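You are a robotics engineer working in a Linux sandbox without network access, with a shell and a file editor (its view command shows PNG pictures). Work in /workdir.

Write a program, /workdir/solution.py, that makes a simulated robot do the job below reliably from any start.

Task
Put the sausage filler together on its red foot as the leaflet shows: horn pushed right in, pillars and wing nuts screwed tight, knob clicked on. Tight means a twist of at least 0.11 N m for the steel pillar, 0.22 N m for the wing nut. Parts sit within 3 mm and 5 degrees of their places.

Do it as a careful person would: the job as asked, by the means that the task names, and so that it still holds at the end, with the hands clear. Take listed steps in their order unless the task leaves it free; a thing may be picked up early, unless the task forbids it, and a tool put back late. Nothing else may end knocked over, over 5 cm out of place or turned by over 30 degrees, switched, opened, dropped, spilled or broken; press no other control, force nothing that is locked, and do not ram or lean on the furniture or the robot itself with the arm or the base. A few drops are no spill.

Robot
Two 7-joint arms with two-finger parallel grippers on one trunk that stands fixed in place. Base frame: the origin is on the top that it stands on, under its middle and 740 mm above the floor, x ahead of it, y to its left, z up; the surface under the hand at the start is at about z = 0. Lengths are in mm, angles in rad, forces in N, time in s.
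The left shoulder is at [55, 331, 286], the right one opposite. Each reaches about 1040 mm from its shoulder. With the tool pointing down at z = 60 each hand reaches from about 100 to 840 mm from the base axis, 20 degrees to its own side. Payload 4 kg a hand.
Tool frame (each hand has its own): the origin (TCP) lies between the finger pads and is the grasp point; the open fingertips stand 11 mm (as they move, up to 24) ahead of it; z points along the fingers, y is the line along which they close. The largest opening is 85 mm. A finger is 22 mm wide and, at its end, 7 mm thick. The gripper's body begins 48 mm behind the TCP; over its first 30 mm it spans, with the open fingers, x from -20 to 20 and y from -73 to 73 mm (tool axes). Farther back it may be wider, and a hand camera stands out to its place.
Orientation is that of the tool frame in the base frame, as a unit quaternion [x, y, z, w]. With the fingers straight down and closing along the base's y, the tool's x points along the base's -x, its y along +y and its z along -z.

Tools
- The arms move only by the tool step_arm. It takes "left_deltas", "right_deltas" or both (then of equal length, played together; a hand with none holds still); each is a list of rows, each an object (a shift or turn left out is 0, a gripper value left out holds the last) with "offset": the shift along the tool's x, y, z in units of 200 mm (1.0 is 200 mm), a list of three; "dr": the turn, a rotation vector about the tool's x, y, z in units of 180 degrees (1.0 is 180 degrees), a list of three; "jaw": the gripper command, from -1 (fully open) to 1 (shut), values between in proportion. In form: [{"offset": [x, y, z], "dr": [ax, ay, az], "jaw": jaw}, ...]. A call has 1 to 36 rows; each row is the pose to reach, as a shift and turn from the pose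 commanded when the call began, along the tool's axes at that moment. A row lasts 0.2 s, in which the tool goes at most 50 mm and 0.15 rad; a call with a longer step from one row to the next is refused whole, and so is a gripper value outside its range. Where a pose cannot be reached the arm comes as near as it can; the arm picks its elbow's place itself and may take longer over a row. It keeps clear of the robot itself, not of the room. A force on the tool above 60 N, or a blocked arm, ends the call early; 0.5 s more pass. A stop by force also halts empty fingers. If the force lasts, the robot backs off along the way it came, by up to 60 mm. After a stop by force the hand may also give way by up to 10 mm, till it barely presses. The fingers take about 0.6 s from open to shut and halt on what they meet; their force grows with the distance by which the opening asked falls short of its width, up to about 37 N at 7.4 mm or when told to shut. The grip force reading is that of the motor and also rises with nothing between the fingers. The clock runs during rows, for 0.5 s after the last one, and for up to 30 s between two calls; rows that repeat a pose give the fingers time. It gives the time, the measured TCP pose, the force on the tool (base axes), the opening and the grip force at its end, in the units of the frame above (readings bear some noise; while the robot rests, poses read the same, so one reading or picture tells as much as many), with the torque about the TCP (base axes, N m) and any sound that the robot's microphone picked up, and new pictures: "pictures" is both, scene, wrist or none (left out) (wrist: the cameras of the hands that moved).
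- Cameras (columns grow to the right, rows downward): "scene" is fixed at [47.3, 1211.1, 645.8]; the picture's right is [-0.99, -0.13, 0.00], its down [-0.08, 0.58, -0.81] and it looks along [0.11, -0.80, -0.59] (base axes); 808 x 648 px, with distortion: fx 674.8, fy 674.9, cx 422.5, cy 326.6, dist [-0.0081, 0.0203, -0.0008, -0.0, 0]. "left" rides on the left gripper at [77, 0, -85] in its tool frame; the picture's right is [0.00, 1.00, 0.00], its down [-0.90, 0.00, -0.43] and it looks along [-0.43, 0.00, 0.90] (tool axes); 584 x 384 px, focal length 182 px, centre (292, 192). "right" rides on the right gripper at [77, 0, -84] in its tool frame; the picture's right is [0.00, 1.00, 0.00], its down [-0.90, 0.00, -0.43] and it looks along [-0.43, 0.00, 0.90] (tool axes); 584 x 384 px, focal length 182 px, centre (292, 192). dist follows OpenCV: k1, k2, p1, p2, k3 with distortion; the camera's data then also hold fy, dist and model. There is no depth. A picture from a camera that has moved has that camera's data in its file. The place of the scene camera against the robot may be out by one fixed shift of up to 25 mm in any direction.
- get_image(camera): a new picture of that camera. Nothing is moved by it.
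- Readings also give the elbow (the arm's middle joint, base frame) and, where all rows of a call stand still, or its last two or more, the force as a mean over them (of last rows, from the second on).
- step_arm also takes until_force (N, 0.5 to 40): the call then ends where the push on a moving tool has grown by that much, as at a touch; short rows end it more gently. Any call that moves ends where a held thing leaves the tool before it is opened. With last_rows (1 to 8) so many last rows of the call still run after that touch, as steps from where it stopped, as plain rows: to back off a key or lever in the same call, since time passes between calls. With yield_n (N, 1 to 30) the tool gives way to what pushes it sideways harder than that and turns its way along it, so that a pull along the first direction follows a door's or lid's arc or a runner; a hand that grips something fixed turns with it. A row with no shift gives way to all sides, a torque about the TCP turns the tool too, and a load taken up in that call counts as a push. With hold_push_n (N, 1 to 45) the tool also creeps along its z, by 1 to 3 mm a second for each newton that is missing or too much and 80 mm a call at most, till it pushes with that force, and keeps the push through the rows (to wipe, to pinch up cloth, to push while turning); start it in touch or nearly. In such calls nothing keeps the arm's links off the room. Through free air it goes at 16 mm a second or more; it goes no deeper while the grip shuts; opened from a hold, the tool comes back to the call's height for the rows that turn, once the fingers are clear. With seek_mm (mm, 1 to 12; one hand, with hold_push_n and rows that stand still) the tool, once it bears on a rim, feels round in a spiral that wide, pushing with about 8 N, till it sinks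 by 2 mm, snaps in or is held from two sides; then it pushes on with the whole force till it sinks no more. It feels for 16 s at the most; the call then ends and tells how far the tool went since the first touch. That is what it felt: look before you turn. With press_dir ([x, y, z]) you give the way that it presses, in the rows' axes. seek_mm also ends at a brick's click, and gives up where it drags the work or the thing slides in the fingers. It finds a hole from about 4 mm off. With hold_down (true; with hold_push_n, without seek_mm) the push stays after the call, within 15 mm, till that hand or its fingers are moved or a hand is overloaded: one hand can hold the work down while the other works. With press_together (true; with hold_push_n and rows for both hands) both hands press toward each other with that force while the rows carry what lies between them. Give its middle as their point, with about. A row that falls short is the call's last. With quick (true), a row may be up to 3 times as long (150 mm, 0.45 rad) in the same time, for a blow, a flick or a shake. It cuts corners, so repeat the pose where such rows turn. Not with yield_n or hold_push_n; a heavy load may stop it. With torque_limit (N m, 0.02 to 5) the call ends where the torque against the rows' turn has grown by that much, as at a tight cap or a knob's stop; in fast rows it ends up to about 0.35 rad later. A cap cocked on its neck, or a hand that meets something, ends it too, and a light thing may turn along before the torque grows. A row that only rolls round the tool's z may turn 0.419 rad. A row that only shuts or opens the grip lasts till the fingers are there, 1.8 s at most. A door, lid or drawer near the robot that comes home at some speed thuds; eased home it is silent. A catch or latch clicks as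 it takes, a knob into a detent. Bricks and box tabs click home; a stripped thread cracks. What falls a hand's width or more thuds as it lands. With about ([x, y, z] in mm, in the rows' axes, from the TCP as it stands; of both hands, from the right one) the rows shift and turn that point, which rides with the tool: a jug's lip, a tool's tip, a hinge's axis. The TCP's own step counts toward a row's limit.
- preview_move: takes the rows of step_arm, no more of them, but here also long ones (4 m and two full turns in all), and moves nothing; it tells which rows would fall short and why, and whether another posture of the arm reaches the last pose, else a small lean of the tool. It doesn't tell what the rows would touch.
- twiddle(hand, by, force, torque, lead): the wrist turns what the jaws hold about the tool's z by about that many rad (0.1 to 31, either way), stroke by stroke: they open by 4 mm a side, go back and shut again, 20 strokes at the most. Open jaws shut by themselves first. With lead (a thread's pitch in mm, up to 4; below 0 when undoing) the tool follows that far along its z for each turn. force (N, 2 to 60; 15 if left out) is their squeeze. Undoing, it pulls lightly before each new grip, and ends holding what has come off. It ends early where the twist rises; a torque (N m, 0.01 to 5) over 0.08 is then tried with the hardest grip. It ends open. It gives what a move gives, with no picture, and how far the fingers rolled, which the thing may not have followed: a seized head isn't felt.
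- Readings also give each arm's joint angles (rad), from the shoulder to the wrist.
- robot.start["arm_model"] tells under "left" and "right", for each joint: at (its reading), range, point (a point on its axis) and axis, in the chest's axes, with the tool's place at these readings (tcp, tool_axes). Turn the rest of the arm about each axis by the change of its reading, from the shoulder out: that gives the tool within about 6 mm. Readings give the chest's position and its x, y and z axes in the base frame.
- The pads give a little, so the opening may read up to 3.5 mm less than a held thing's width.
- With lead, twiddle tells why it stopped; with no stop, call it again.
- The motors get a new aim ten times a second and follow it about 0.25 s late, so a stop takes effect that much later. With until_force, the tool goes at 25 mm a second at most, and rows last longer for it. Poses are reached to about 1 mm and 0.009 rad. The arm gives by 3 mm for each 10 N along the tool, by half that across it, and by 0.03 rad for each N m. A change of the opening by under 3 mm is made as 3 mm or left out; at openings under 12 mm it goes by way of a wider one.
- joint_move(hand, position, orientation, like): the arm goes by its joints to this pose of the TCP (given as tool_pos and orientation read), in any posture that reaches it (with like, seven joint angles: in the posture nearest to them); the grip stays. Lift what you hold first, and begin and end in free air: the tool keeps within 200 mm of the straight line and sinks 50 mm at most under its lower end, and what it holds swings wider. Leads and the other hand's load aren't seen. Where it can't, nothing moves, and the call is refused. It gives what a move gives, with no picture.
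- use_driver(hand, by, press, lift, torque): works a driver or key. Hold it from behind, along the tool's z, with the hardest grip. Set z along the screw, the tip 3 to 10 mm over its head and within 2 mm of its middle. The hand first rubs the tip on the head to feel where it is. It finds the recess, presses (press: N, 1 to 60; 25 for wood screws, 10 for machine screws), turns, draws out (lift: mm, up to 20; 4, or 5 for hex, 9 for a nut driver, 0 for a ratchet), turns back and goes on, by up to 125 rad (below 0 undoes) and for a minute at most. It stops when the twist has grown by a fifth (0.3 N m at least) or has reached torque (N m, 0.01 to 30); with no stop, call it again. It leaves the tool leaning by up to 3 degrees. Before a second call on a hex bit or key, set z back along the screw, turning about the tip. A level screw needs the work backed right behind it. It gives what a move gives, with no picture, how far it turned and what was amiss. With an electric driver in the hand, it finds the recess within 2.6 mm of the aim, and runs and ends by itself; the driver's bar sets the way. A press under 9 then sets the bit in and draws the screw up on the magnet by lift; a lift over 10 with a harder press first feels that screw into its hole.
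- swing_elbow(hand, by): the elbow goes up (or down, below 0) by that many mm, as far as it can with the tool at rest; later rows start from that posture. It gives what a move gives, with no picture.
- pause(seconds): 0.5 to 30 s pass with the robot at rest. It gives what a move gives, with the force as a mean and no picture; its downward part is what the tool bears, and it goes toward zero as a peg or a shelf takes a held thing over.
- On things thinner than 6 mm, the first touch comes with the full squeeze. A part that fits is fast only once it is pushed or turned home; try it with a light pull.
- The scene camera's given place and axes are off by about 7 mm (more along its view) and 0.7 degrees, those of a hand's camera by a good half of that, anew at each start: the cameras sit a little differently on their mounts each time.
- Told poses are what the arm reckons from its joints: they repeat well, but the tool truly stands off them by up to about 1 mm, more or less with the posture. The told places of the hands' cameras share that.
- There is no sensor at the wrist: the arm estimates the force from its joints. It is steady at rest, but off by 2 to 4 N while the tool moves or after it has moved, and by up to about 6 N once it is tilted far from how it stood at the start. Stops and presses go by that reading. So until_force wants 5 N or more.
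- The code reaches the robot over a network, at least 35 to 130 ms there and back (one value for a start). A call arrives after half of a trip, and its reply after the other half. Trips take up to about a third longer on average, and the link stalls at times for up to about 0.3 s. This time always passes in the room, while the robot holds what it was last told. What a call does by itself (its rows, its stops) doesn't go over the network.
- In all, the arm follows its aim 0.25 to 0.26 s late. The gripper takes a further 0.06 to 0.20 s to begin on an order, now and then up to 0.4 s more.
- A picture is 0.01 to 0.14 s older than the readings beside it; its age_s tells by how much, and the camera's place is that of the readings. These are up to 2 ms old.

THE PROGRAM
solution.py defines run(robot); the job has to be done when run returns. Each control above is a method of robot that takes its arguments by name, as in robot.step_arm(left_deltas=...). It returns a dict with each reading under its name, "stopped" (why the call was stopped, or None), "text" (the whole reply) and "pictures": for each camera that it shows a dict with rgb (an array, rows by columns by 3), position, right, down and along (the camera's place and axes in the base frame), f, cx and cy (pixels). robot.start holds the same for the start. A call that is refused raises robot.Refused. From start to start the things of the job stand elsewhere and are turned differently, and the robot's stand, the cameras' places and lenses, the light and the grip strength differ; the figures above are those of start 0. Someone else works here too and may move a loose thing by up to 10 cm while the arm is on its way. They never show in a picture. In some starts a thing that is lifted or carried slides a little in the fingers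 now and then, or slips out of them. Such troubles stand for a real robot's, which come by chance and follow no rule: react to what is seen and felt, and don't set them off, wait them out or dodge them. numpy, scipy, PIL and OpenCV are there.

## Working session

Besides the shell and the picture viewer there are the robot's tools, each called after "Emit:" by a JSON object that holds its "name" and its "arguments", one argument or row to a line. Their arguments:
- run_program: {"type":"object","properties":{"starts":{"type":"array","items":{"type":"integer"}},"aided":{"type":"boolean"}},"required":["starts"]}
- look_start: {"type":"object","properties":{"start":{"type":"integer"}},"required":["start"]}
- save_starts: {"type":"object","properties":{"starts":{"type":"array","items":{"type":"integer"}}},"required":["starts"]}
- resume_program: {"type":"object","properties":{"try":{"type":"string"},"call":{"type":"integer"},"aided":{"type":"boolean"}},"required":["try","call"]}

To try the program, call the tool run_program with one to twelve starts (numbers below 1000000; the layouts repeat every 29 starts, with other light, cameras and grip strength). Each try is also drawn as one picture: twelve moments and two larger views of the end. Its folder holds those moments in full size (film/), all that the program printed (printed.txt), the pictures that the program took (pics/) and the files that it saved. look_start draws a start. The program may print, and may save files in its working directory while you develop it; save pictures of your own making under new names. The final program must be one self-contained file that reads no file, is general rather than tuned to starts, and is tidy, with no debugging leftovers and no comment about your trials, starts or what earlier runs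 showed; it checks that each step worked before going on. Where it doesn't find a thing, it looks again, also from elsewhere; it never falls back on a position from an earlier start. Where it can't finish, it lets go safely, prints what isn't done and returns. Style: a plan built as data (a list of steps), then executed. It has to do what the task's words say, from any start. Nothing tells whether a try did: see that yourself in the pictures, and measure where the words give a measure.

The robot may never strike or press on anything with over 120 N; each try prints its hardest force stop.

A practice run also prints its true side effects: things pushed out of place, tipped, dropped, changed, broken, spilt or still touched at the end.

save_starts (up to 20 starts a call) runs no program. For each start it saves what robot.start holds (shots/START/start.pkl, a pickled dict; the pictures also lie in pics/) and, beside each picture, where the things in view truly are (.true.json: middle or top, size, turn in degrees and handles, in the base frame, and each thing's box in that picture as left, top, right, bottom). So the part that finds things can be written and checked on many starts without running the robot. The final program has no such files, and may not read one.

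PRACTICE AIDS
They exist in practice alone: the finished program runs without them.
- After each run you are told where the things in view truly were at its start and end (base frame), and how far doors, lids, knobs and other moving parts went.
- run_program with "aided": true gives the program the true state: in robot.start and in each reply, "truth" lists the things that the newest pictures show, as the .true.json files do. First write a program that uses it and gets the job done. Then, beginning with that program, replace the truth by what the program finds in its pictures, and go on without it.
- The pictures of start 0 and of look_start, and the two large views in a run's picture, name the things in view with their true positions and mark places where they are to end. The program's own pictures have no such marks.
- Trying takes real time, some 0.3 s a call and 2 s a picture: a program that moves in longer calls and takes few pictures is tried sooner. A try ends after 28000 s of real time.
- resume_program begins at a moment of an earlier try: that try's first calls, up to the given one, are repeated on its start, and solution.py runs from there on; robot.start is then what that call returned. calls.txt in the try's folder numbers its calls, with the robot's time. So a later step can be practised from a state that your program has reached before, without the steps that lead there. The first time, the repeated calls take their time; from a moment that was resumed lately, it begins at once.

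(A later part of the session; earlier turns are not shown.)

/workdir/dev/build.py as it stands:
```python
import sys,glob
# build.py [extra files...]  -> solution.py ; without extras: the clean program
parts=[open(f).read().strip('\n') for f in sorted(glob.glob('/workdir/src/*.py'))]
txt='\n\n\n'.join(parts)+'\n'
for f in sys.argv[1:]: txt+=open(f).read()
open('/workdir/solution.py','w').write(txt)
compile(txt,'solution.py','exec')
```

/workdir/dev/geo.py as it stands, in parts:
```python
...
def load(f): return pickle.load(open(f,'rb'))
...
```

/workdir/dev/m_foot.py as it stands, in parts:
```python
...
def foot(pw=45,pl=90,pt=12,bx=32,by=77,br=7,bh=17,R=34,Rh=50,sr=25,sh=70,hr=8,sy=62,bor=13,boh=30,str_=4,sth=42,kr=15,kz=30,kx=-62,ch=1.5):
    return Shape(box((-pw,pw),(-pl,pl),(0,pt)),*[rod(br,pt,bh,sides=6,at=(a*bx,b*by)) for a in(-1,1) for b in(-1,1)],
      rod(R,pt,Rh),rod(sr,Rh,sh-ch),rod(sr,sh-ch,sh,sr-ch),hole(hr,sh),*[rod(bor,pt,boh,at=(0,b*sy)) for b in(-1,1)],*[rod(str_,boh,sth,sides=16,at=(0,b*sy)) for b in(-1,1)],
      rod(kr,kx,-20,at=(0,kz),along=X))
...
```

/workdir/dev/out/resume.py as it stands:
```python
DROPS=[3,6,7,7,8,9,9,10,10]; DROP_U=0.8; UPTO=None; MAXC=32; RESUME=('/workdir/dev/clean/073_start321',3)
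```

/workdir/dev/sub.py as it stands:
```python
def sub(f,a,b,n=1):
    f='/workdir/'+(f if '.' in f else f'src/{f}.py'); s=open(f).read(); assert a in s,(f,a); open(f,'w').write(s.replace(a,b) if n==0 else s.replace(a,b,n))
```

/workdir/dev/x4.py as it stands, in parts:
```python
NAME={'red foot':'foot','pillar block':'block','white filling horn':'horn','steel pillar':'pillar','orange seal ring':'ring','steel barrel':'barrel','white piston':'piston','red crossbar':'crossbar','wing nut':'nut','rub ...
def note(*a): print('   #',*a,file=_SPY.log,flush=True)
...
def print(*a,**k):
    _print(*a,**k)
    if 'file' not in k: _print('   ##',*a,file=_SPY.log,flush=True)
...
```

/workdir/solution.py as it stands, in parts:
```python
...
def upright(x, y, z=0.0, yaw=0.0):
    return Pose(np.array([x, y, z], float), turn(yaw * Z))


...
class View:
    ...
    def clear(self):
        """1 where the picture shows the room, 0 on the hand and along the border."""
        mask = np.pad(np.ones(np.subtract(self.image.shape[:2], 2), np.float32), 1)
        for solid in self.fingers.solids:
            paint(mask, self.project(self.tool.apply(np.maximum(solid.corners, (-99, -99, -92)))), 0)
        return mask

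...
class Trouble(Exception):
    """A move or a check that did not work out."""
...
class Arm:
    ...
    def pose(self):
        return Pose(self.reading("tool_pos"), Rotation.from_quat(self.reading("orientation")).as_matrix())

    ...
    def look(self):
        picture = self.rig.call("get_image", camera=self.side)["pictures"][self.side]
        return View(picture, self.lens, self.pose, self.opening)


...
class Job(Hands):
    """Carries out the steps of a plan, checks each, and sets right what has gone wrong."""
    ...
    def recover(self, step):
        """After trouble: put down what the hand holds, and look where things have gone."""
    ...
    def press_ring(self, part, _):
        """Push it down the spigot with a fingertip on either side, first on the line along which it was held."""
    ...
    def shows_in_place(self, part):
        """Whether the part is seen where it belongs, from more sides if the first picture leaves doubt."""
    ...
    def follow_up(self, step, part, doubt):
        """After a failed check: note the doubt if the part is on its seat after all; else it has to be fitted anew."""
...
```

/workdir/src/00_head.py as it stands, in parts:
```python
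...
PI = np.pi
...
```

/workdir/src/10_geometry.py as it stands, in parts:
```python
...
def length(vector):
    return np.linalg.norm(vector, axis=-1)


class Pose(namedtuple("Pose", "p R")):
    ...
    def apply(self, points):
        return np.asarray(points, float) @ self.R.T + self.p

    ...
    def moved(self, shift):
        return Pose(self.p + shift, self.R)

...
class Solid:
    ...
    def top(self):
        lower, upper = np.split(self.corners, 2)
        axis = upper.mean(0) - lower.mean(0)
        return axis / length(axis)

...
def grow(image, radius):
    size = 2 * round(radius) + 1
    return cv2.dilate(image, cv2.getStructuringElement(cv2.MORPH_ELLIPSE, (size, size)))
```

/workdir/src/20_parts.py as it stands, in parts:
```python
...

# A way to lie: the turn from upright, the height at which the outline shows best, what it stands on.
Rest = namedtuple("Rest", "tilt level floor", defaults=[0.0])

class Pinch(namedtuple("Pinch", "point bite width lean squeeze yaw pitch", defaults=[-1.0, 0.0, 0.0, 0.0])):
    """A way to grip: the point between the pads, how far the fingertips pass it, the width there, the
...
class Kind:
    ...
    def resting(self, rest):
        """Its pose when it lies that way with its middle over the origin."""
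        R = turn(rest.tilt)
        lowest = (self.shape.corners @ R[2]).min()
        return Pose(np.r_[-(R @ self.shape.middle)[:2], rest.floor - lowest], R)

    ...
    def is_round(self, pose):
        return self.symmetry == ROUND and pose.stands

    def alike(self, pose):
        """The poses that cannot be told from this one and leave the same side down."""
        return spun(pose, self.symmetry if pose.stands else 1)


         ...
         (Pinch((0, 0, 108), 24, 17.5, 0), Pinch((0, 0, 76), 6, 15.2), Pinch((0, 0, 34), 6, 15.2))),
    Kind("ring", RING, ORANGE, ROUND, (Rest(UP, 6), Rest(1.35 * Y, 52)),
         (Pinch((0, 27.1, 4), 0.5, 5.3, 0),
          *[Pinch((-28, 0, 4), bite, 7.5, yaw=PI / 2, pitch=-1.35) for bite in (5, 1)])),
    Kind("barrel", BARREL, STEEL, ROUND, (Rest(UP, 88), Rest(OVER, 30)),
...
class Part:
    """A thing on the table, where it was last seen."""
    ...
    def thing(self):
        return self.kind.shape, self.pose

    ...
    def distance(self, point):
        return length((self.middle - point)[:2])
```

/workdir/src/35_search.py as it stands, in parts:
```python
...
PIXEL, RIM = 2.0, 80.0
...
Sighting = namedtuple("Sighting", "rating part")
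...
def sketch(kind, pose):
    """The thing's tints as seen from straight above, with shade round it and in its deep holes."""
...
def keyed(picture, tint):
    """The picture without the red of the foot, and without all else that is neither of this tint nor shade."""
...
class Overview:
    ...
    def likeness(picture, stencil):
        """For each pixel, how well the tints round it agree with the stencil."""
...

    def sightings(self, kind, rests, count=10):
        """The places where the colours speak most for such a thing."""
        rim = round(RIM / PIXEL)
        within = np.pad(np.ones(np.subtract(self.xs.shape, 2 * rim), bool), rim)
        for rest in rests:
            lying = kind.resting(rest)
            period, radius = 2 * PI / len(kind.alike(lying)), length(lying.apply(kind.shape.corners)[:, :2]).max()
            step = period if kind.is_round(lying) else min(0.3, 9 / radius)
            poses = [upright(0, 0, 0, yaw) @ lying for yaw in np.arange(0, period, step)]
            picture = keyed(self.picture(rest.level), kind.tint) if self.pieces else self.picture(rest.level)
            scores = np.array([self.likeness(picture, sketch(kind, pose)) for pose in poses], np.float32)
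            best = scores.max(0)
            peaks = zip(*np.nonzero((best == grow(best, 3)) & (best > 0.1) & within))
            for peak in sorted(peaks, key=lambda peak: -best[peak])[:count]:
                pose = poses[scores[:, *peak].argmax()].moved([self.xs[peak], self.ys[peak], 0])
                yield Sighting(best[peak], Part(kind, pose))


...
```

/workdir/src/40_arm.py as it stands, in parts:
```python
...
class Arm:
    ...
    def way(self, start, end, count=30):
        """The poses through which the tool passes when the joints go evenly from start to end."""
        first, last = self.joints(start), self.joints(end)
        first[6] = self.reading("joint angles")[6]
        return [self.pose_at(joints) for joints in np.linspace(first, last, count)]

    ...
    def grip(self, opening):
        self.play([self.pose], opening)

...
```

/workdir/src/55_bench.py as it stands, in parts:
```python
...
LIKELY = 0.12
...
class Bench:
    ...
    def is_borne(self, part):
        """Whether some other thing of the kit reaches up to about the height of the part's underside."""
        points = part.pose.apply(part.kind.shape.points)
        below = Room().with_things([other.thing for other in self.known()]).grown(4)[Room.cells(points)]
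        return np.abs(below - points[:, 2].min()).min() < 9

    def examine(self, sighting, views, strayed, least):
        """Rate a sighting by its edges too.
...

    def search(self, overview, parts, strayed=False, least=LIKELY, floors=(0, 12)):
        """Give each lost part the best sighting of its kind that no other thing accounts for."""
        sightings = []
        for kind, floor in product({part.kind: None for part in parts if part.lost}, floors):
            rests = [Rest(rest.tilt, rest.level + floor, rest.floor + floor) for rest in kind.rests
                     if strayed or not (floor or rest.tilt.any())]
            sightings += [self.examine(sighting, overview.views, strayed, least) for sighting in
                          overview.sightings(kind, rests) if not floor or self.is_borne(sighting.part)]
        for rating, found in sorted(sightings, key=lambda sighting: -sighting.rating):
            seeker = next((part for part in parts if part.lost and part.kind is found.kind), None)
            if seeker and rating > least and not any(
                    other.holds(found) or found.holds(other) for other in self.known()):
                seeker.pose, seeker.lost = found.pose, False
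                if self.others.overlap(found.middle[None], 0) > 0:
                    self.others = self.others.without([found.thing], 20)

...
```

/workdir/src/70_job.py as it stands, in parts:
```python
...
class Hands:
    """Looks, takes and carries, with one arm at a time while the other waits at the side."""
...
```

```bash
cd /workdir && cat > dev/x7.py <<'E'

# ---- dev only: go on from the moment at which the ring left the fingers ----
_do8=Job.do; _pre=[1]
def _ring_truth(tag):
    for t in _SPY.truth or []:
        if NAME.get(t['name'])=='ring': print('TRUTH',tag,t)
def _d8(self,step):
    if _pre and step.kind=='ring':
        _pre.clear(); arm=self.arm; part=self.bench.parts[5]; _cur[0]=3
        arm.look(); _ring_truth('after slip'); print('tool',arm.pose.p,arm.opening)
        seat=self.feet[arm]@step.seat
        part.pose,part.fitted=upright(*seat.p,arm.pose.yaw),True
        try:
            try:
                self.press_ring(part,None)
                if self.shows_in_place(part): print('ring in place'); return
                raise Trouble('not in place')
            except Trouble as doubt:
                print('doubt',doubt); self.follow_up(step,part,doubt); return
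        except Trouble:
            _ring_truth('after press'); self.recover(step)
    _do8(self,step)
Job.do=_d8
E
echo "DROPS=[]; DROP_U=None; UPTO=3; MAXC=8; RESUME=('/workdir/dev/clean/077_start345',3)" > dev/out/resume.py && python3 dev/build.py dev/spy.py dev/x4.py dev/out/resume.py dev/x5.py dev/x7.py && tail -3 solution.py
```

```text
            _ring_truth('after press'); self.recover(step)
    _do8(self,step)
Job.do=_d8
```

Emit:
{"name": "resume_program", "arguments": {
  "try": "077_start345",
  "call": 249,
  "aided": true
}}

```text
start 345: the program ran to its end; ended at 940 s after 114 calls; force stops 0; side effects: none; picture: runs/078_start345/film.png
truly, at the start (base frame, mm): orange seal ring middle [169.0, -97.0, 4.0], turned -81.0 degrees; steel barrel middle [325.0, -55.0, 45.0], turned -180.0 degrees; white piston middle [98.0, 228.0, 66.0], turned -96.0 degrees; red crossbar middle [169.0, 99.0, 7.0], turned 98.0 degrees; rubber buffer middle [417.0, 263.0, 7.0], turned 84.0 degrees; white filling horn middle [201.0, 417.0, 13.0], turned -100.0 degrees; steel pillar middle [286.0, 335.0, 88.0], turned -99.0 degrees; steel pillar middle [345.0, 326.0, 88.0], turned -99.0 degrees; wing nut middle [230.0, 481.0, 11.0], turned -81.0 degrees; wing nut middle [329.0, 470.0, 11.0], turned 2.0 degrees; wooden push knob middle [404.0, 35.0, 17.0], turned -129.0 degrees; clear front panel middle [372.0, 625.0, 112.0], turned 90.0 degrees; notched end panel middle [412.0, 625.0, 112.0], turned 90.0 degrees; notched end panel middle [452.0, 625.0, 112.0], turned 90.0 degrees; white back panel middle [332.0, 625.0, 112.0], turned 90.0 degrees; sausage filler leaflet middle [579.0, 175.0, 133.0], turned -94.0 degrees
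truly, at the end (base frame, mm): orange seal ring middle [310.0, 170.0, 59.0], turned -139.0 degrees; steel barrel middle [325.0, -55.0, 45.0], turned -180.0 degrees; white piston middle [98.0, 228.0, 66.0], turned -96.0 degrees; red crossbar middle [420.0, 150.0, 7.0], turned -90.0 degrees; rubber buffer middle [417.0, 263.0, 7.0], turned 84.0 degrees; white filling horn middle [220.0, 170.0, 32.0], turned -90.0 degrees; steel pillar middle [310.0, 232.0, 102.0], turned 133.0 degrees; steel pillar middle [310.0, 108.0, 102.0], turned 15.0 degrees; wing nut middle [230.0, 481.0, 11.0], turned -81.0 degrees; wing nut middle [329.0, 470.0, 11.0], turned 2.0 degrees; wooden push knob middle [404.0, 35.0, 17.0], turned -129.0 degrees; biltong box leaflet middle [201.0, 1015.0, 133.0], turned 90.0 degrees; white back panel middle [332.0, 625.0, 112.0], turned 90.0 degrees; clear front panel middle [372.0, 625.0, 112.0], turned 90.0 degrees; notched end panel middle [412.0, 625.0, 112.0], turned 90.0 degrees; biltong box frame middle [492.0, 895.0, 112.0], turned 90.0 degrees
horn: done
pillar: done
pillar: done
TRUTH after slip {'name': 'orange seal ring', 'centre': [312.0, 161.0, 72.0], 'size': [60.0, 60.0, 8.0], 'yaw': 119.0, 'tilt': 29, 'foot_top_z': [50.0, 93.0]}
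tool [330.6 151.8 117.6] 16.8
doubt not in place
TRUTH after press {'name': 'orange seal ring', 'centre': [363.0, 113.0, 14.0], 'size': [60.0, 60.0, 8.0], 'yaw': -70.0, 'tilt': 160, 'foot_top_z': [-3.0, 31.0]}
ring: the grip on the ring reads 0.0 mm
ring: done
barrel: done
piston: done
crossbar: done
nut: done
nut: done
buffer: done
knob: done
```

```bash
cd /workdir
grep -n "take\|confirm\|search ring\|##\|truth" runs/078_start345/spy.txt | cut -c1-200 | head -50
cat > dev/x8.py <<'E'

# ---- dev only: go on from the moment at which the ring stood on edge ----
_do8=Job.do; _pre=[1]
def _d8(self,step):
    if _pre and step.kind=='ring':
        _pre.clear(); part=self.bench.parts[5]; _cur[0]=3
        seat=self.feet[self.arm]@step.seat
        part.pose,part.fitted=seat,True
        try: self.follow_up(step,part,Trouble('doubt'))
        except Trouble: self.recover(step)
    _do8(self,step)
Job.do=_d8
_sd=Hands.set_down
def _sd8(self,pose):
    try: _sd(self,pose)
    finally:
        self.arm.look()
        for t in _SPY.truth or []:
            if NAME.get(t['name'])=='ring': print('TRUTH after set_down',t)
Hands.set_down=_sd8
E
echo "DROPS=[]; DROP_U=None; UPTO=3; MAXC=8; RESUME=('/workdir/dev/clean/077_start345',3)" > dev/out/resume.py && python3 dev/build.py dev/spy.py dev/x4.py dev/out/resume.py dev/x5.py dev/x8.py
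```

```text
1:   ## horn: done
2:   ## pillar: done
3:   ## pillar: done
4:1 None get_image {'camera': 'left'}   taken
5:   ## TRUTH after slip {'name': 'orange seal ring', 'centre': [312.0, 161.0, 72.0], 'size': [60.0, 60.0, 8.0], 'yaw': 119.0, 'tilt': 29, 'foot_top_z': [50.0, 93.0]}
6:   ## tool [330.6 151.8 117.6] 16.8
36:26 None get_image {'camera': 'left'}   taken
41:29 None get_image {'camera': 'left'}   taken
43:31 None get_image {'camera': 'left'}   taken
45:33 None get_image {'camera': 'left'}   taken
47:35 None get_image {'camera': 'left'}   taken
49:   ## doubt not in place
53:37 None get_image {'camera': 'left'}   taken
55:39 None get_image {'camera': 'left'}   taken
57:41 None get_image {'camera': 'left'}   taken
59:43 None get_image {'camera': 'left'}   taken
60:   # confirm buffer n=4 sup=0.57 moved [ 0.51 -0.38  0.  ] err [ 0.51 -0.28  0.  ] yaw -0.0/84.0 tilt 0.0/0 z0 [0.0, 14.0]
62:   # search ring (array([363., 114.,  15.]), 'err [0.38 0.62 1.15] yaw 2.2/-70.0 tilt 19.3/160 z0 [-3.0, 31.0]')
63:   # truth {'name': 'orange seal ring', 'centre': [363.0, 113.0, 14.0], 'size': [60.0, 60.0, 8.0], 'yaw': -70.0, 'tilt': 160, 'foot_top_z': [-3.0, 31.0]}
64:   ## TRUTH after press {'name': 'orange seal ring', 'centre': [363.0, 113.0, 14.0], 'size': [60.0, 60.0, 8.0], 'yaw': -70.0, 'tilt': 160, 'foot_top_z': [-3.0, 31.0]}
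70:46 None get_image {'camera': 'left'}   taken
72:48 None get_image {'camera': 'left'}   taken
74:50 None get_image {'camera': 'left'}   taken
76:52 None get_image {'camera': 'left'}   taken
77:   # confirm ring n=4 sup=0.57 moved [-0.22  0.2   0.  ] err [0.15 0.82 1.15] yaw 2.2/-70.0 tilt 19.3/160 z0 [-3.0, 31.0]
78:   # confirm buffer n=4 sup=0.57 moved [0.06 0.21 0.  ] err [ 0.57 -0.07  0.  ] yaw -0.0/84.0 tilt 0.0/0 z0 [0.0, 14.0]
79:   # truth {'name': 'orange seal ring', 'centre': [363.0, 113.0, 14.0], 'size': [60.0, 60.0, 8.0], 'yaw': -70.0, 'tilt': 160, 'foot_top_z': [-3.0, 31.0]}
81:   # > take ring left tilt 0 fits True [361.85 113.62  11.38]->[311.24 170.37  55.  ]
83:54 None get_image {'camera': 'left'}   taken
84:   # confirm barrel n=1 sup=0.58 moved [0.08 0.65 0.  ] err [0.13 0.45 0.  ] yaw -0.0/-180.0 tilt 0.0/0 z0 [0.0, 90.0]
85:   # confirm ring n=1 sup=0.66 moved [ 0.12 -0.47  0.  ] err [0.27 0.35 1.15] yaw -177.8/-70.0 tilt 19.3/160 z0 [-3.0, 31.0]
90:58 None get_image {'camera': 'left'}   taken
91:   # confirm barrel n=1 sup=0.46 moved [0.28 0.52 0.  ] err [0.4  0.97 0.  ] yaw -0.0/-180.0 tilt 0.0/0 z0 [0.0, 90.0]
92:   # confirm ring n=1 sup=0.61 moved [0.08 0.15 0.  ] err [0.36 0.5  1.15] yaw -177.8/-70.0 tilt 19.3/160 z0 [-3.0, 31.0]
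97:   ## ring: the grip on the ring reads 0.0 mm
105:66 None get_image {'camera': 'left'}   taken
107:68 None get_image {'camera': 'left'}   taken
109:70 None get_image {'camera': 'left'}   taken
111:72 None get_image {'camera': 'left'}   taken
112:   # confirm barrel n=4 sup=0.64 moved [ 0.43 -0.43  0.  ] err [0.83 0.54 0.  ] yaw -0.0/-180.0 tilt 0.0/0 z0 [0.0, 90.0]
113:   # confirm knob n=4 sup=0.69 moved [0.04 0.3  0.  ] err [ 1.12  0.86 -0.5 ] yaw -0.0/-129.0 tilt 0.0/0 z0 [0.0, 33.0]
115:   # search ring (array([354., 113.,  16.]), 'err [ 1.11 -0.05  0.  ] yaw -0.0/-49.0 tilt 0.0/180 z0 [12.0, 20.0]')
116:   # truth {'name': 'orange seal ring', 'centre': [353.0, 113.0, 16.0], 'size': [60.0, 60.0, 8.0], 'yaw': -49.0, 'tilt': 180, 'foot_top_z': [12.0, 20.0]}
117:   # > take ring right tilt 0 fits True [354.11 112.95  12.  ]->[311.24 170.37  55.  ]
124:79 None get_image {'camera': 'right'}   taken
125:   # confirm barrel n=1 sup=0.65 moved [0.19 0.3  0.  ] err [1.01 0.84 0.  ] yaw -0.0/-180.0 tilt 0.0/0 z0 [0.0, 90.0]
126:   # confirm ring n=1 sup=0.77 moved [-0.31 -0.01  0.  ] err [ 0.8  -0.06  0.  ] yaw -135.0/-49.0 tilt 0.0/180 z0 [12.0, 20.0]
131:83 None get_image {'camera': 'right'}   taken
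132:   # confirm ring n=1 sup=0.70 moved [-0.03 -0.22  0.  ] err [ 0.77 -0.28  0.  ] yaw -135.0/-49.0 tilt 0.0/180 z0 [12.0, 20.0]
146:92 None get_image {'camera': 'right'}   taken
```

Emit:
{"name": "resume_program", "arguments": {
  "try": "077_start345",
  "call": 262,
  "aided": true
}}

```text
start 345: the program crashed; ended at 1796 s after 529 calls; force stops 0; side effects: none; picture: runs/079_start345/film.png
truly, at the start (base frame, mm): orange seal ring middle [169.0, -97.0, 4.0], turned -81.0 degrees; steel barrel middle [325.0, -55.0, 45.0], turned -180.0 degrees; white piston middle [98.0, 228.0, 66.0], turned -96.0 degrees; red crossbar middle [169.0, 99.0, 7.0], turned 98.0 degrees; rubber buffer middle [417.0, 263.0, 7.0], turned 84.0 degrees; white filling horn middle [201.0, 417.0, 13.0], turned -100.0 degrees; steel pillar middle [286.0, 335.0, 88.0], turned -99.0 degrees; steel pillar middle [345.0, 326.0, 88.0], turned -99.0 degrees; wing nut middle [230.0, 481.0, 11.0], turned -81.0 degrees; wing nut middle [329.0, 470.0, 11.0], turned 2.0 degrees; wooden push knob middle [404.0, 35.0, 17.0], turned -129.0 degrees; clear front panel middle [372.0, 625.0, 112.0], turned 90.0 degrees; notched end panel middle [412.0, 625.0, 112.0], turned 90.0 degrees; notched end panel middle [452.0, 625.0, 112.0], turned 90.0 degrees; white back panel middle [332.0, 625.0, 112.0], turned 90.0 degrees; sausage filler leaflet middle [579.0, 175.0, 133.0], turned -94.0 degrees
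truly, at the end (base frame, mm): orange seal ring middle [423.0, 181.0, 18.0], turned -35.0 degrees; steel barrel middle [325.0, -55.0, 45.0], turned -180.0 degrees; white piston middle [98.0, 228.0, 66.0], turned -96.0 degrees; red crossbar middle [422.0, 152.0, 7.0], turned -91.0 degrees; rubber buffer middle [417.0, 263.0, 7.0], turned 84.0 degrees; white filling horn middle [220.0, 170.0, 32.0], turned -90.0 degrees; steel pillar middle [310.0, 232.0, 102.0], turned 133.0 degrees; steel pillar middle [310.0, 108.0, 102.0], turned 15.0 degrees; wing nut middle [230.0, 481.0, 11.0], turned -81.0 degrees; wing nut middle [329.0, 470.0, 11.0], turned 2.0 degrees; wooden push knob middle [404.0, 35.0, 17.0], turned -129.0 degrees; sausage filler leaflet middle [579.0, 175.0, 133.0], turned -94.0 degrees; pillar block middle [315.0, 330.0, 13.0], turned -9.0 degrees; green resistor block middle [364.0, -196.0, 11.0], turned -87.0 degrees; blue link middle [302.0, -197.0, 8.0], turned -87.0 degrees
horn: done
pillar: done
pillar: done
ring: the grip on the ring reads 0.0 mm
TRUTH after set_down {'name': 'orange seal ring', 'centre': [421.0, 179.0, 18.0], 'size': [60.0, 60.0, 8.0], 'yaw': -34.0, 'tilt': 0, 'foot_top_z': [14.0, 22.0]}
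ring: something is in the way at [403. 168.  39.]
ring: something is in the way at [422. 158.  39.]
ring: there is no room to move the ring
ring: the ring is not where it was
ring: the grip on the ring reads 0.0 mm
ring: the ring is not where it was
Traceback (most recent call last):
  File "solution.py", line 2003, in run
    _run(_SPY)
    ~~~~^^^^^^
  File "solution.py", line 1867, in run
    job.do(left[0])
    ~~~~~~^^^^^^^^^
  File "solution.py", line 2001, in <lambda>
    do=job.do; job.do=lambda step: None if [i for i,s in enumerate(PLAN) if s is step][0]<k else do(step)
                                                                                                 ~~^^^^^^
  File "solution.py", line 2079, in _d8
    _do8(self,step)
    ~~~~^^^^^^^^^^^
  File "solution.py", line 2061, in <lambda>
    Job.do=lambda self,step: _do6(self,step) if [i for i,s in enumerate(PLAN) if s is step][0]<=UPTO else None
                             ~~~~^^^^^^^^^^^
  File "solution.py", line 2012, in _d5
    try: _do5(self,step)
         ~~~~^^^^^^^^^^^
  File "solution.py", line 1971, in _d
    _do(self,step)
    ~~~^^^^^^^^^^^
  File "solution.py", line 1809, in do
    if self.carry_out(step):
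       ~~~~~~~~~~~~~~^^^^^^
  File "solution.py", line 2066, in _c7
    if _n7[0]>MAXC: raise RuntimeError('test cap')
                    ^^^^^^^^^^^^^^^^^^^^^^^^^^^^^^
RuntimeError: test cap
```

```bash
cd /workdir && grep -n "> take\|confirm ring\|confirm crossbar\|search \|##\|# truth\|fit ring\|feel\|> set_down" runs/079_start345/spy.txt | cut -c1-210 | head -48; echo; n=$(grep -n "reads 0.0" runs/079_start345/spy.txt | head -1 | cut -d: -f1); sed -n $((n-8)),$((n))p runs/079_start345/spy.txt | cut -c1-200
```

```text
1:   ## horn: done
2:   ## pillar: done
3:   ## pillar: done
16:   # search ring LOST
19:   # search ring LOST
21:   # search ring (array([330., 146.,  50.]), 'err [0.09 0.62 0.02] yaw -51.0/162.0 tilt 78.8/78 z0 [16.0, 84.0]')
22:   # truth {'name': 'orange seal ring', 'centre': [330.0, 145.0, 50.0], 'size': [60.0, 60.0, 8.0], 'yaw': 162.0, 'tilt': 78, 'foot_top_z': [16.0, 84.0]}
35:   # confirm ring n=4 sup=0.55 moved [ 0.02 -0.1   0.  ] err [0.12 0.51 0.02] yaw -51.6/162.0 tilt 78.8/78 z0 [16.0, 84.0]
37:   # truth {'name': 'orange seal ring', 'centre': [330.0, 145.0, 50.0], 'size': [60.0, 60.0, 8.0], 'yaw': 162.0, 'tilt': 78, 'foot_top_z': [16.0, 84.0]}
39:   # > take ring left tilt 0 fits False [327.68 148.59  49.24]->[421.95 163.75  29.27]
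42:   # confirm ring n=1 sup=0.53 moved [ 0.12 -0.6   0.  ] err [ 0.24 -0.09  0.02] yaw -49.8/162.0 tilt 78.8/78 z0 [16.0, 84.0]
45:   # feel False short [-0.03 -0.7  -0.12] 
48:   # confirm ring n=1 sup=0.50 moved [-0.65 -0.22  0.  ] err [-0.42 -0.3   0.02] yaw -49.3/162.0 tilt 78.8/78 z0 [16.0, 84.0]
50:   # feel False short [ 0.06  0.05 -0.02] 
53:   ## ring: the grip on the ring reads 0.0 mm
71:   # search ring (array([338., 144.,  40.]), 'err [-0.5   1.68 -1.3 ] yaw -46.9/165.0 tilt 75.0/70 z0 [7.0, 75.0]')
72:   # truth {'name': 'orange seal ring', 'centre': [338.0, 142.0, 41.0], 'size': [60.0, 60.0, 8.0], 'yaw': 165.0, 'tilt': 70, 'foot_top_z': [7.0, 75.0]}
73:   # > take ring right tilt 30 fits False [334.86 146.5   38.67]->[420.   180.37   0.  ]
81:   # confirm ring n=1 sup=0.51 moved [-1.58  1.6   0.  ] err [-2.08  3.29 -1.3 ] yaw -50.1/165.0 tilt 75.0/70 z0 [7.0, 75.0]
84:   # feel False short [ 0.35 -0.32 -0.07] 
87:   # confirm ring n=1 sup=0.57 moved [ 1.04 -1.74  0.  ] err [-1.04  1.55 -1.3 ] yaw -37.5/165.0 tilt 75.0/70 z0 [7.0, 75.0]
89:   # feel False short [-0.07 -0.14 -0.37] 
92:   # > set_down 
98:   # feel False short [0.28 0.08 0.22] [420.39 180.19  16.07]
101:   # fit ring n=1 sup=0.58 moved [1.24 0.1  0.3 ] err [ 0.53  0.01 -2.01] yaw 134.8/-34.0 tilt 0.6/4 z0 [16.0, 28.0]
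102:   # fit ring n=1 sup=0.68 moved [ 0.68 -0.36  3.27] err [-0.02 -0.45  0.97] yaw 134.6/-34.0 tilt 6.0/4 z0 [16.0, 28.0]
103:   # fit ring n=1 sup=0.51 moved [-0.23  0.49  5.84] err [-0.93  0.4  -1.46] yaw 134.7/-34.0 tilt 14.5/4 z0 [16.0, 28.0]
104:   # fit ring n=1 sup=0.41 moved [ 1.6  -1.39  3.53] err [ 0.9  -1.48 -8.78] yaw 134.6/-34.0 tilt 0.5/4 z0 [16.0, 28.0]
106:   # feel True short [ 2.07  0.28 43.01] [422.07 180.89  13.19]
110:   ## TRUTH after set_down {'name': 'orange seal ring', 'centre': [421.0, 179.0, 18.0], 'size': [60.0, 60.0, 8.0], 'yaw': -34.0, 'tilt': 0, 'foot_top_z': [14.0, 22.0]}
111:   # > take ring right tilt 0 fits True [420.   180.37   0.  ]->[311.24 170.37  55.  ]
116:   # confirm ring n=1 sup=0.55 moved [-0.37  1.44  0.  ] err [ -1.37   2.81 -14.  ] yaw 135.0/-34.0 tilt 0.0/0 z0 [14.0, 22.0]
119:   # feel False short [-0.27  0.05  0.12] 
122:   # confirm ring n=1 sup=0.46 moved [1.3  5.07 0.  ] err [ -0.08   7.88 -14.  ] yaw 135.0/-34.0 tilt 0.0/0 z0 [14.0, 22.0]
124:   # feel True short [ 1.14 -0.12  7.22] 
125:   ## ring: something is in the way at [403. 168.  39.]
147:   # search ring (array([424., 181.,   4.]), 'err [  1.39   0.16 -14.  ] yaw -0.0/-35.0 tilt 0.0/0 z0 [14.0, 22.0]')
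148:   # truth {'name': 'orange seal ring', 'centre': [423.0, 181.0, 18.0], 'size': [60.0, 60.0, 8.0], 'yaw': -35.0, 'tilt': 0, 'foot_top_z': [14.0, 22.0]}
149:   # > take ring right tilt 0 fits True [424.39 181.16   0.  ]->[311.24 170.37  55.  ]
157:   # confirm ring n=1 sup=0.60 moved [3.51 2.91 0.  ] err [  4.9    3.06 -14.  ] yaw 165.0/-35.0 tilt 0.0/0 z0 [14.0, 22.0]
160:   # feel False short [ 0.11  0.61 -0.68] 
163:   # confirm ring n=1 sup=0.46 moved [ 1.05 -0.57  0.  ] err [  5.96   2.49 -14.  ] yaw 165.0/-35.0 tilt 0.0/0 z0 [14.0, 22.0]
165:   # feel True short [-0.04  0.69  7.32] 
166:   ## ring: something is in the way at [422. 158.  39.]
188:   # search ring LOST
189:   # truth {'name': 'orange seal ring', 'centre': [423.0, 181.0, 18.0], 'size': [60.0, 60.0, 8.0], 'yaw': -35.0, 'tilt': 0, 'foot_top_z': [14.0, 22.0]}
258:   # search ring (array([324., 647.,  30.]), 'err [-98.61 465.67  12.23] yaw -0.1/-35.0 tilt 85.1/0 z0 [14.0, 22.0]')
259:   ## ring: there is no room to move the ring

   # feel False short [-0.03 -0.7  -0.12] 
22 783.5 step_arm {'left_deltas': 1} p=[327.9, 149.2, 145.3] F=[1.0, -0.1, 0.5] T=[0.09, 0.02, 0.07] w=20.4 g=0.1 q=0.60,0.29,0.00,2.12,0.01,0.75,-1.30 
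23 None get_image {'camera': 'left'}   taken
   # confirm ring n=1 sup=0.50 moved [-0.65 -0.22  0.  ] err [-0.42 -0.3   0.02] yaw -49.3/162.0 tilt 78.8/78 z0 [16.0, 84.0]
24 786.2 step_arm {'left_deltas': 9, 'until_force': 9} p=[326.5, 148.4, 104.4] F=[0.7, 0.8, 0.4] T=[-0.05, -0.01, 0.07] w=20.4 g=0.1 q=0.61,0.38,0.01,2.18,0.01,0.61,-1.31 
   # feel False short [ 0.06  0.05 -0.02] 
25 787.0 step_arm {'left_deltas': 1} p=[326.1, 148.0, 100.2] F=[0.7, 0.5, -0.2] T=[0.05, 0.09, 0.01] w=20.4 g=0.0 q=0.61,0.39,0.01,2.18,0.01,0.59,-1.32 
26 788.0 step_arm {'left_deltas': 1} p=[326.2, 148.1, 100.7] F=[-0.7, 0.9, -0.1] T=[-0.14, -0.12, 0.14] w=0.0 g=22.4 q=0.61,0.39,0.01,2.18,0.01,0.60,-1.32 
   ## ring: the grip on the ring reads 0.0 mm
```

```bash
cd /workdir && grep -n "> take\|confirm ring\|search \|##\|sightings ring" runs/079_start345/spy.txt | cut -c1-230 | sed -n '1,200p' | awk -F: '$1>140 || /sightings/' | head -60
```

```text
15:   # sightings ring [(0.06, 0.5, 331, 148, 30), (0.04, 0.24, 328, 108, 4), (0.03, 0.49, 330, 153, 42), (0.03, 0.17, 320, 161, 16)]
18:   # sightings ring [(0.18, 0.46, 331, 145, 50), (0.05, 0.4, 335, 147, 66), (0.02, 0.34, 341, 147, 78), (0.02, 0.32, 349, 166, 102)]
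20:   # sightings ring [(0.17, 0.49, 330, 146, 50), (0.15, 0.5, 306, 166, 33), (0.04, 0.24, 328, 108, 4), (0.03, 0.17, 320, 161, 16)]
70:   # sightings ring [(0.13, 0.48, 338, 144, 40), (0.11, 0.5, 338, 141, 40), (0.1, 0.47, 337, 145, 41), (0.05, 0.29, 328, 99, 38)]
146:   # sightings ring [(0.14, 0.51, 424, 181, 4), (0.08, 0.35, 421, 171, 30), (0.08, 0.34, 423, 177, 30), (0.07, 0.36, 423, 179, 30)]
147:   # search ring (array([424., 181.,   4.]), 'err [  1.39   0.16 -14.  ] yaw -0.0/-35.0 tilt 0.0/0 z0 [14.0, 22.0]')
149:   # > take ring right tilt 0 fits True [424.39 181.16   0.  ]->[311.24 170.37  55.  ]
157:   # confirm ring n=1 sup=0.60 moved [3.51 2.91 0.  ] err [  4.9    3.06 -14.  ] yaw 165.0/-35.0 tilt 0.0/0 z0 [14.0, 22.0]
163:   # confirm ring n=1 sup=0.46 moved [ 1.05 -0.57  0.  ] err [  5.96   2.49 -14.  ] yaw 165.0/-35.0 tilt 0.0/0 z0 [14.0, 22.0]
166:   ## ring: something is in the way at [422. 158.  39.]
187:   # sightings ring [(0.1, 0.51, 424, 181, 4), (0.08, 0.35, 423, 170, 30), (0.07, 0.35, 424, 178, 30), (0.07, 0.33, 422, 176, 30)]
188:   # search ring LOST
257:   # sightings ring [(0.14, 0.33, 324, 647, 30), (0.12, 0.39, 395, 189, 30), (0.11, 0.4, 396, 180, 30), (0.1, 0.46, 427, 181, 4)]
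258:   # search ring (array([324., 647.,  30.]), 'err [-98.61 465.67  12.23] yaw -0.1/-35.0 tilt 85.1/0 z0 [14.0, 22.0]')
259:   ## ring: there is no room to move the ring
272:   # sightings ring [(0.01, 0.3, 383, -688, 30), (0.01, 0.26, 377, -755, 30), (0.01, 0.24, 379, -692, 4), (-0.0, 0.29, 232, -780, 30)]
273:   # search ring LOST
287:   # sightings ring [(0.05, 0.26, 359, 418, 30), (0.04, 0.29, 511, 486, 30), (0.03, 0.3, 232, 497, 30), (0.03, 0.28, 321, 491, 41)]
288:   # search ring LOST
358:   # sightings ring [(0.13, 0.4, 419, 180, 30), (0.12, 0.38, 398, 183, 30), (0.11, 0.46, 427, 181, 4), (0.11, 0.34, 418, 182, 30)]
359:   # search ring (array([419., 180.,  30.]), 'err [-4.07 -1.08 12.15] yaw -174.6/-35.0 tilt 77.3/0 z0 [14.0, 22.0]')
360:   # > take ring left tilt 0 fits False [422.82 180.29  29.27]->[370.   414.27  29.27]
366:   # confirm ring n=1 sup=0.31 moved [-8.56 -6.53  0.  ] err [-12.62  -7.61  12.15] yaw -176.7/-35.0 tilt 77.3/0 z0 [14.0, 22.0]
367:   ## ring: the ring is not where it was
382:   # sightings ring [(0.09, 0.49, 424, 181, 4), (0.07, 0.36, 427, 170, 30), (0.07, 0.33, 426, 188, 30), (0.07, 0.31, 421, 199, 30)]
383:   # search ring LOST
452:   # sightings ring [(0.12, 0.35, 420, 178, 30), (0.11, 0.46, 427, 181, 4), (0.11, 0.4, 418, 180, 30), (0.11, 0.38, 398, 170, 30)]
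453:   # search ring LOST
467:   # sightings ring [(0.08, 0.42, 427, 183, 4), (0.05, 0.32, 413, 168, 30), (0.05, 0.29, 411, 197, 30), (0.05, 0.29, 401, 182, 30)]
468:   # search ring LOST
470:   # sightings ring [(0.01, 0.19, 302, 142, 186), (0.01, 0.18, 336, 120, 210), (0.01, 0.12, 370, 198, 64), (0.01, 0.11, 375, 157, 64)]
471:   # search ring LOST
472:   # sightings ring [(0.08, 0.42, 427, 183, 4), (0.08, 0.29, 417, 181, 30), (0.07, 0.28, 418, 177, 30), (0.07, 0.26, 414, 180, 30)]
473:   # search ring LOST
545:   # sightings ring [(0.12, 0.39, 396, 162, 30), (0.12, 0.36, 438, 195, 30), (0.11, 0.46, 425, 181, 4), (0.11, 0.38, 436, 169, 30)]
546:   # search ring (array([396., 162.,  30.]), 'err [-27.21 -19.    12.15] yaw 11.3/-35.0 tilt 77.3/0 z0 [14.0, 22.0]')
547:   # > take ring left tilt 45 fits False [391.96 161.24  29.27]->[200.   250.37   0.  ]
553:   # confirm ring n=1 sup=0.36 moved [-0.05 -7.84  0.  ] err [-27.26 -26.84  12.15] yaw 10.4/-35.0 tilt 77.3/0 z0 [14.0, 22.0]
559:   # confirm ring n=1 sup=0.27 moved [ 0.53 -4.92  0.  ] err [-26.73 -31.76  12.15] yaw 10.2/-35.0 tilt 77.3/0 z0 [14.0, 22.0]
564:   ## ring: the grip on the ring reads 0.0 mm
581:   # sightings ring [(0.1, 0.51, 424, 181, 4), (0.07, 0.34, 422, 164, 30), (0.07, 0.33, 424, 187, 30), (0.07, 0.32, 417, 196, 30)]
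582:   # search ring LOST
651:   # sightings ring [(0.12, 0.38, 395, 189, 30), (0.12, 0.35, 420, 179, 30), (0.11, 0.39, 413, 181, 30), (0.11, 0.35, 418, 181, 30)]
652:   # search ring (array([420., 179.,  30.]), 'err [-3.49 -2.17 12.15] yaw 179.3/-35.0 tilt 77.3/0 z0 [14.0, 22.0]')
653:   # > take ring left tilt 7 fits False [423.42 178.78  29.27]->[370.   414.27  29.27]
659:   # confirm ring n=1 sup=0.30 moved [-10.03  -4.64   0.  ] err [-13.52  -6.81  12.15] yaw 177.8/-35.0 tilt 77.3/0 z0 [14.0, 22.0]
660:   ## ring: the ring is not where it was
675:   # sightings ring [(0.1, 0.51, 424, 182, 4), (0.07, 0.33, 423, 167, 30), (0.07, 0.32, 426, 195, 30), (0.06, 0.31, 430, 179, 30)]
676:   # search ring LOST
```

```bash
cd /workdir
cat > dev/p.py <<'E'
from sub import sub
sub('20_parts','''# A way to lie: the turn from upright, the height at which the outline shows best, what it stands on.
Rest = namedtuple("Rest", "tilt level floor", defaults=[0.0])''','''# A way to lie: the turn from upright, the height at which the outline shows best, what it stands on,
# and whether it needs the foot to lean on.
Rest = namedtuple("Rest", "tilt level floor leans", defaults=[0.0, False])''')
sub('20_parts','Rest(1.35 * Y, 52)','Rest(1.25 * Y, 52, leans=True)')
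sub('20_parts','pitch=-1.35','pitch=-1.43')
sub('35_search','''    def sightings(self, kind, rests, count=10):
        """The places where the colours speak most for such a thing."""
        rim = round(RIM / PIXEL)
        within = np.pad(np.ones(np.subtract(self.xs.shape, 2 * rim), bool), rim)
        for rest in rests:
            lying = kind.resting(rest)
            period, radius = 2 * PI / len(kind.alike(lying)), length(lying.apply(kind.shape.corners)[:, :2]).max()
            step = period if kind.is_round(lying) else min(0.3, 9 / radius)
            poses = [upright(0, 0, 0, yaw) @ lying for yaw in np.arange(0, period, step)]
            picture = keyed(self.picture(rest.level), kind.tint) if self.pieces else self.picture(rest.level)
            scores = np.array([self.likeness(picture, sketch(kind, pose)) for pose in poses], np.float32)
            best = scores.max(0)
            peaks = zip(*np.nonzero((best == grow(best, 3)) & (best > 0.1) & within))
            for peak in sorted(peaks, key=lambda peak: -best[peak])[:count]:
                pose = poses[scores[:, *peak].argmax()].moved([self.xs[peak], self.ys[peak], 0])
                yield Sighting(best[peak], Part(kind, pose))
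''','''    def sightings(self, kind, rest, count=10):
        """The places where the colours speak most for such a thing lying that way."""
        rim, lying = round(RIM / PIXEL), kind.resting(rest)
        within = np.pad(np.ones(np.subtract(self.xs.shape, 2 * rim), bool), rim)
        period, radius = 2 * PI / len(kind.alike(lying)), length(lying.apply(kind.shape.corners)[:, :2]).max()
        step = period if kind.is_round(lying) else min(0.3, 9 / radius)
        poses = [upright(0, 0, 0, yaw) @ lying for yaw in np.arange(0, period, step)]
        picture = keyed(self.picture(rest.level), kind.tint) if self.pieces else self.picture(rest.level)
        scores = np.array([self.likeness(picture, sketch(kind, pose)) for pose in poses], np.float32)
        best = scores.max(0)
        peaks = zip(*np.nonzero((best == grow(best, 3)) & (best > 0.1) & within))
        for peak in sorted(peaks, key=lambda peak: -best[peak])[:count]:
            pose = poses[scores[:, *peak].argmax()].moved([self.xs[peak], self.ys[peak], 0])
            yield Sighting(best[peak], Part(kind, pose))
''')
sub('55_bench','''    def search(self, overview, parts, strayed=False, least=LIKELY, floors=(0, 12)):
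        """Give each lost part the best sighting of its kind that no other thing accounts for."""
        sightings = []
        for kind, floor in product({part.kind: None for part in parts if part.lost}, floors):
            rests = [Rest(rest.tilt, rest.level + floor, rest.floor + floor) for rest in kind.rests
                     if strayed or not (floor or rest.tilt.any())]
            sightings += [self.examine(sighting, overview.views, strayed, least) for sighting in
                          overview.sightings(kind, rests) if not floor or self.is_borne(sighting.part)]
''','''    def steady_sightings(self, overview, kind, rest, floor):
        """The sightings of such a thing, lying that way at that height, that would neither fall nor tip over."""
        for sighting in overview.sightings(kind, Rest(rest.tilt, rest.level + floor, rest.floor + floor)):
            tips = rest.leans and self.foot.distance(sighting.part.middle) > 90
            if not tips and (not floor or self.is_borne(sighting.part)):
                yield sighting

    def search(self, overview, parts, strayed=False, least=LIKELY, floors=(0, 12)):
        """Give each lost part the best sighting of its kind that no other thing accounts for."""
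        sightings = [self.examine(sighting, overview.views, strayed, least)
                     for kind, floor in product({part.kind: None for part in parts if part.lost}, floors)
                     for rest in kind.rests if strayed or not (floor or rest.tilt.any())
                     for sighting in self.steady_sightings(overview, kind, rest, floor)]
''')
E
cd dev && python3 p.py && python3 - <<'E'
import pickle,numpy as np
from cr import *
f='/workdir/dev/clean/077_start345/state3.pkl'; st=pickle.load(open(f,'rb'))
st['parts'][8]=(tuple(upright(420.5,150,0,-PI/2)),False,False); pickle.dump(st,open(f,'wb'))
E
(python3 k9.py 0 > out/k9_0.txt 2>&1 &  python3 k9.py 1 > out/k9_1.txt 2>&1; wait); cat out/k9_0.txt out/k9_1.txt
```

```text
330,145,50 (array([331.3, 145. ,  49.4]), array([ 0.61, -0.76,  0.24])) 30 s [(0.18, 0.5, 331, 145, 49, 76), (0.18, 0.5, 330, 146, 50, 79), (0.15, 0.39, 331, 145, 50, 76), (0.08, 0.39, 335, 145, 42, 71), (0.06, 0.5, 333, 152, 30, 71), (0.06, 0.42, 335, 146, 54, 71)]
Traceback (most recent call last):
  File "/workdir/dev/k9.py", line 24, in <module>
    job=clean_job(run,3); go(job,[view(job,run,k) for k in ks],'330,145,50')
                          ~~^^^^^^^^^^^^^^^^^^^^^^^^^^^^^^^^^^^^^^^^^^^^^^^^
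  File "/workdir/dev/k9.py", line 16, in go
    m=job.planner.unblocked_move([part],PLAN[3]); tl=m.start@m.grip.tool
  File "<string>", line 1235, in unblocked_move
lib.Trouble: there is no room to move the ring
285,-133,41 (array([ 284.2, -132.9,   41.7]), array([-0.11, -0.94,  0.32])) 29 s [(0.18, 0.45, 284, -133, 42, 71), (0.18, 0.45, 284, -133, 42, 71), (0.18, 0.44, 284, -133, 41, 70), (0.1, 0.44, 283, -130, 30, 71), (0.06, 0.42, 283, -134, 54, 71), (0.04, 0.38, 283, -136, 66, 71)]
    left 20 7.5 22.0 [ 277. -119.   89.] [ 0.36 -0.21 -0.91] [ 410. -206.   28.] 72.0 False 4 s
    right 17 5.3 30.0 [ 437. -232.   42.] [ 0.    0.66 -0.75] [320.  90.   0.] 0.0 False 4 s
    left 17 5.3 0.0 [339.  71.  27.] [ 0.  0. -1.] [ 310. -180.   55.] 0.0 True 0 s
285,-133,41 (array([ 283.9, -133.1,   40.8]), array([-0.11, -0.93,  0.34])) 29 s [(0.19, 0.46, 284, -133, 41, 69), (0.19, 0.46, 284, -133, 41, 69), (0.18, 0.46, 284, -133, 41, 70), (0.1, 0.46, 283, -130, 30, 71), (0.08, 0.32, 284, -130, 38, 72), (0.07, 0.43, 285, -134, 54, 71)]
    right 20 7.5 15.0 [ 280. -118.   89.] [ 0.23 -0.23 -0.94] [ 410. -206.   28.] 72.0 False 4 s
    right 17 5.3 30.0 [ 437. -232.   42.] [ 0.    0.66 -0.75] [320.  90.   0.] 0.0 False 4 s
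    left 17 5.3 0.0 [339.  71.  27.] [ 0.  0. -1.] [ 310. -180.   55.] 0.0 True 0 s
```

```bash
cd /workdir && cat > dev/p.py <<'E'
from sub import sub
sub('20_parts','''         (Pinch((0, 27.1, 4), 0.5, 5.3, 0),
          *[Pinch((-28, 0, 4), bite, 7.5, yaw=PI / 2, pitch=-1.43) for bite in (5, 1)])),''','''         (Pinch((0, 27.1, 4), 0.5, 5.3, 0), Pinch((-28, 0, 4), 5, 7.5, yaw=PI / 2, pitch=-1.43))),''')
sub('60_moves','0 < top.p[2] < 65','0 < top.p[2] < 85')
E
cd dev && python3 p.py && cd .. && cat >> dev/x8.py <<'E'
_dr=Hands.drag
def _dr8(self,m):
    note('DRAG',m.start.p,m.end.p,np.degrees(m.grip.tilt)); _dr(self,m)
Hands.drag=_dr8
E
echo "DROPS=[]; DROP_U=None; UPTO=3; MAXC=6; RESUME=('/workdir/dev/clean/077_start345',3)" > dev/out/resume.py && python3 dev/build.py dev/spy.py dev/x4.py dev/out/resume.py dev/x5.py dev/x8.py
```

```text
(no output)
```

Emit:
{"name": "resume_program", "arguments": {
  "try": "077_start345",
  "call": 262,
  "aided": true
}}

```text
start 345: the program ran to its end; ended at 944 s after 81 calls; force stops 0; side effects: none; picture: runs/080_start345/film.png
truly, at the start (base frame, mm): orange seal ring middle [169.0, -97.0, 4.0], turned -81.0 degrees; steel barrel middle [325.0, -55.0, 45.0], turned -180.0 degrees; white piston middle [98.0, 228.0, 66.0], turned -96.0 degrees; red crossbar middle [169.0, 99.0, 7.0], turned 98.0 degrees; rubber buffer middle [417.0, 263.0, 7.0], turned 84.0 degrees; white filling horn middle [201.0, 417.0, 13.0], turned -100.0 degrees; steel pillar middle [286.0, 335.0, 88.0], turned -99.0 degrees; steel pillar middle [345.0, 326.0, 88.0], turned -99.0 degrees; wing nut middle [230.0, 481.0, 11.0], turned -81.0 degrees; wing nut middle [329.0, 470.0, 11.0], turned 2.0 degrees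; wooden push knob middle [404.0, 35.0, 17.0], turned -129.0 degrees; clear front panel middle [372.0, 625.0, 112.0], turned 90.0 degrees; notched end panel middle [412.0, 625.0, 112.0], turned 90.0 degrees; notched end panel middle [452.0, 625.0, 112.0], turned 90.0 degrees; white back panel middle [332.0, 625.0, 112.0], turned 90.0 degrees; sausage filler leaflet middle [579.0, 175.0, 133.0], turned -94.0 degrees
truly, at the end (base frame, mm): orange seal ring middle [310.0, 170.0, 59.0], turned -2.0 degrees; steel barrel middle [325.0, -55.0, 45.0], turned -180.0 degrees; white piston middle [98.0, 228.0, 66.0], turned -96.0 degrees; red crossbar middle [420.0, 150.0, 7.0], turned -90.0 degrees; rubber buffer middle [417.0, 263.0, 7.0], turned 84.0 degrees; white filling horn middle [220.0, 170.0, 32.0], turned -90.0 degrees; steel pillar middle [310.0, 232.0, 102.0], turned 133.0 degrees; steel pillar middle [310.0, 108.0, 102.0], turned 15.0 degrees; wing nut middle [230.0, 481.0, 11.0], turned -81.0 degrees; wing nut middle [329.0, 470.0, 11.0], turned 2.0 degrees; wooden push knob middle [404.0, 35.0, 17.0], turned -129.0 degrees; biltong box leaflet middle [201.0, 1015.0, 133.0], turned 90.0 degrees; white back panel middle [332.0, 625.0, 112.0], turned 90.0 degrees; clear front panel middle [372.0, 625.0, 112.0], turned 90.0 degrees; notched end panel middle [412.0, 625.0, 112.0], turned 90.0 degrees; biltong box frame middle [492.0, 895.0, 112.0], turned 90.0 degrees
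horn: done
pillar: done
pillar: done
ring: done
barrel: done
piston: done
crossbar: done
nut: done
nut: done
buffer: done
knob: done
```

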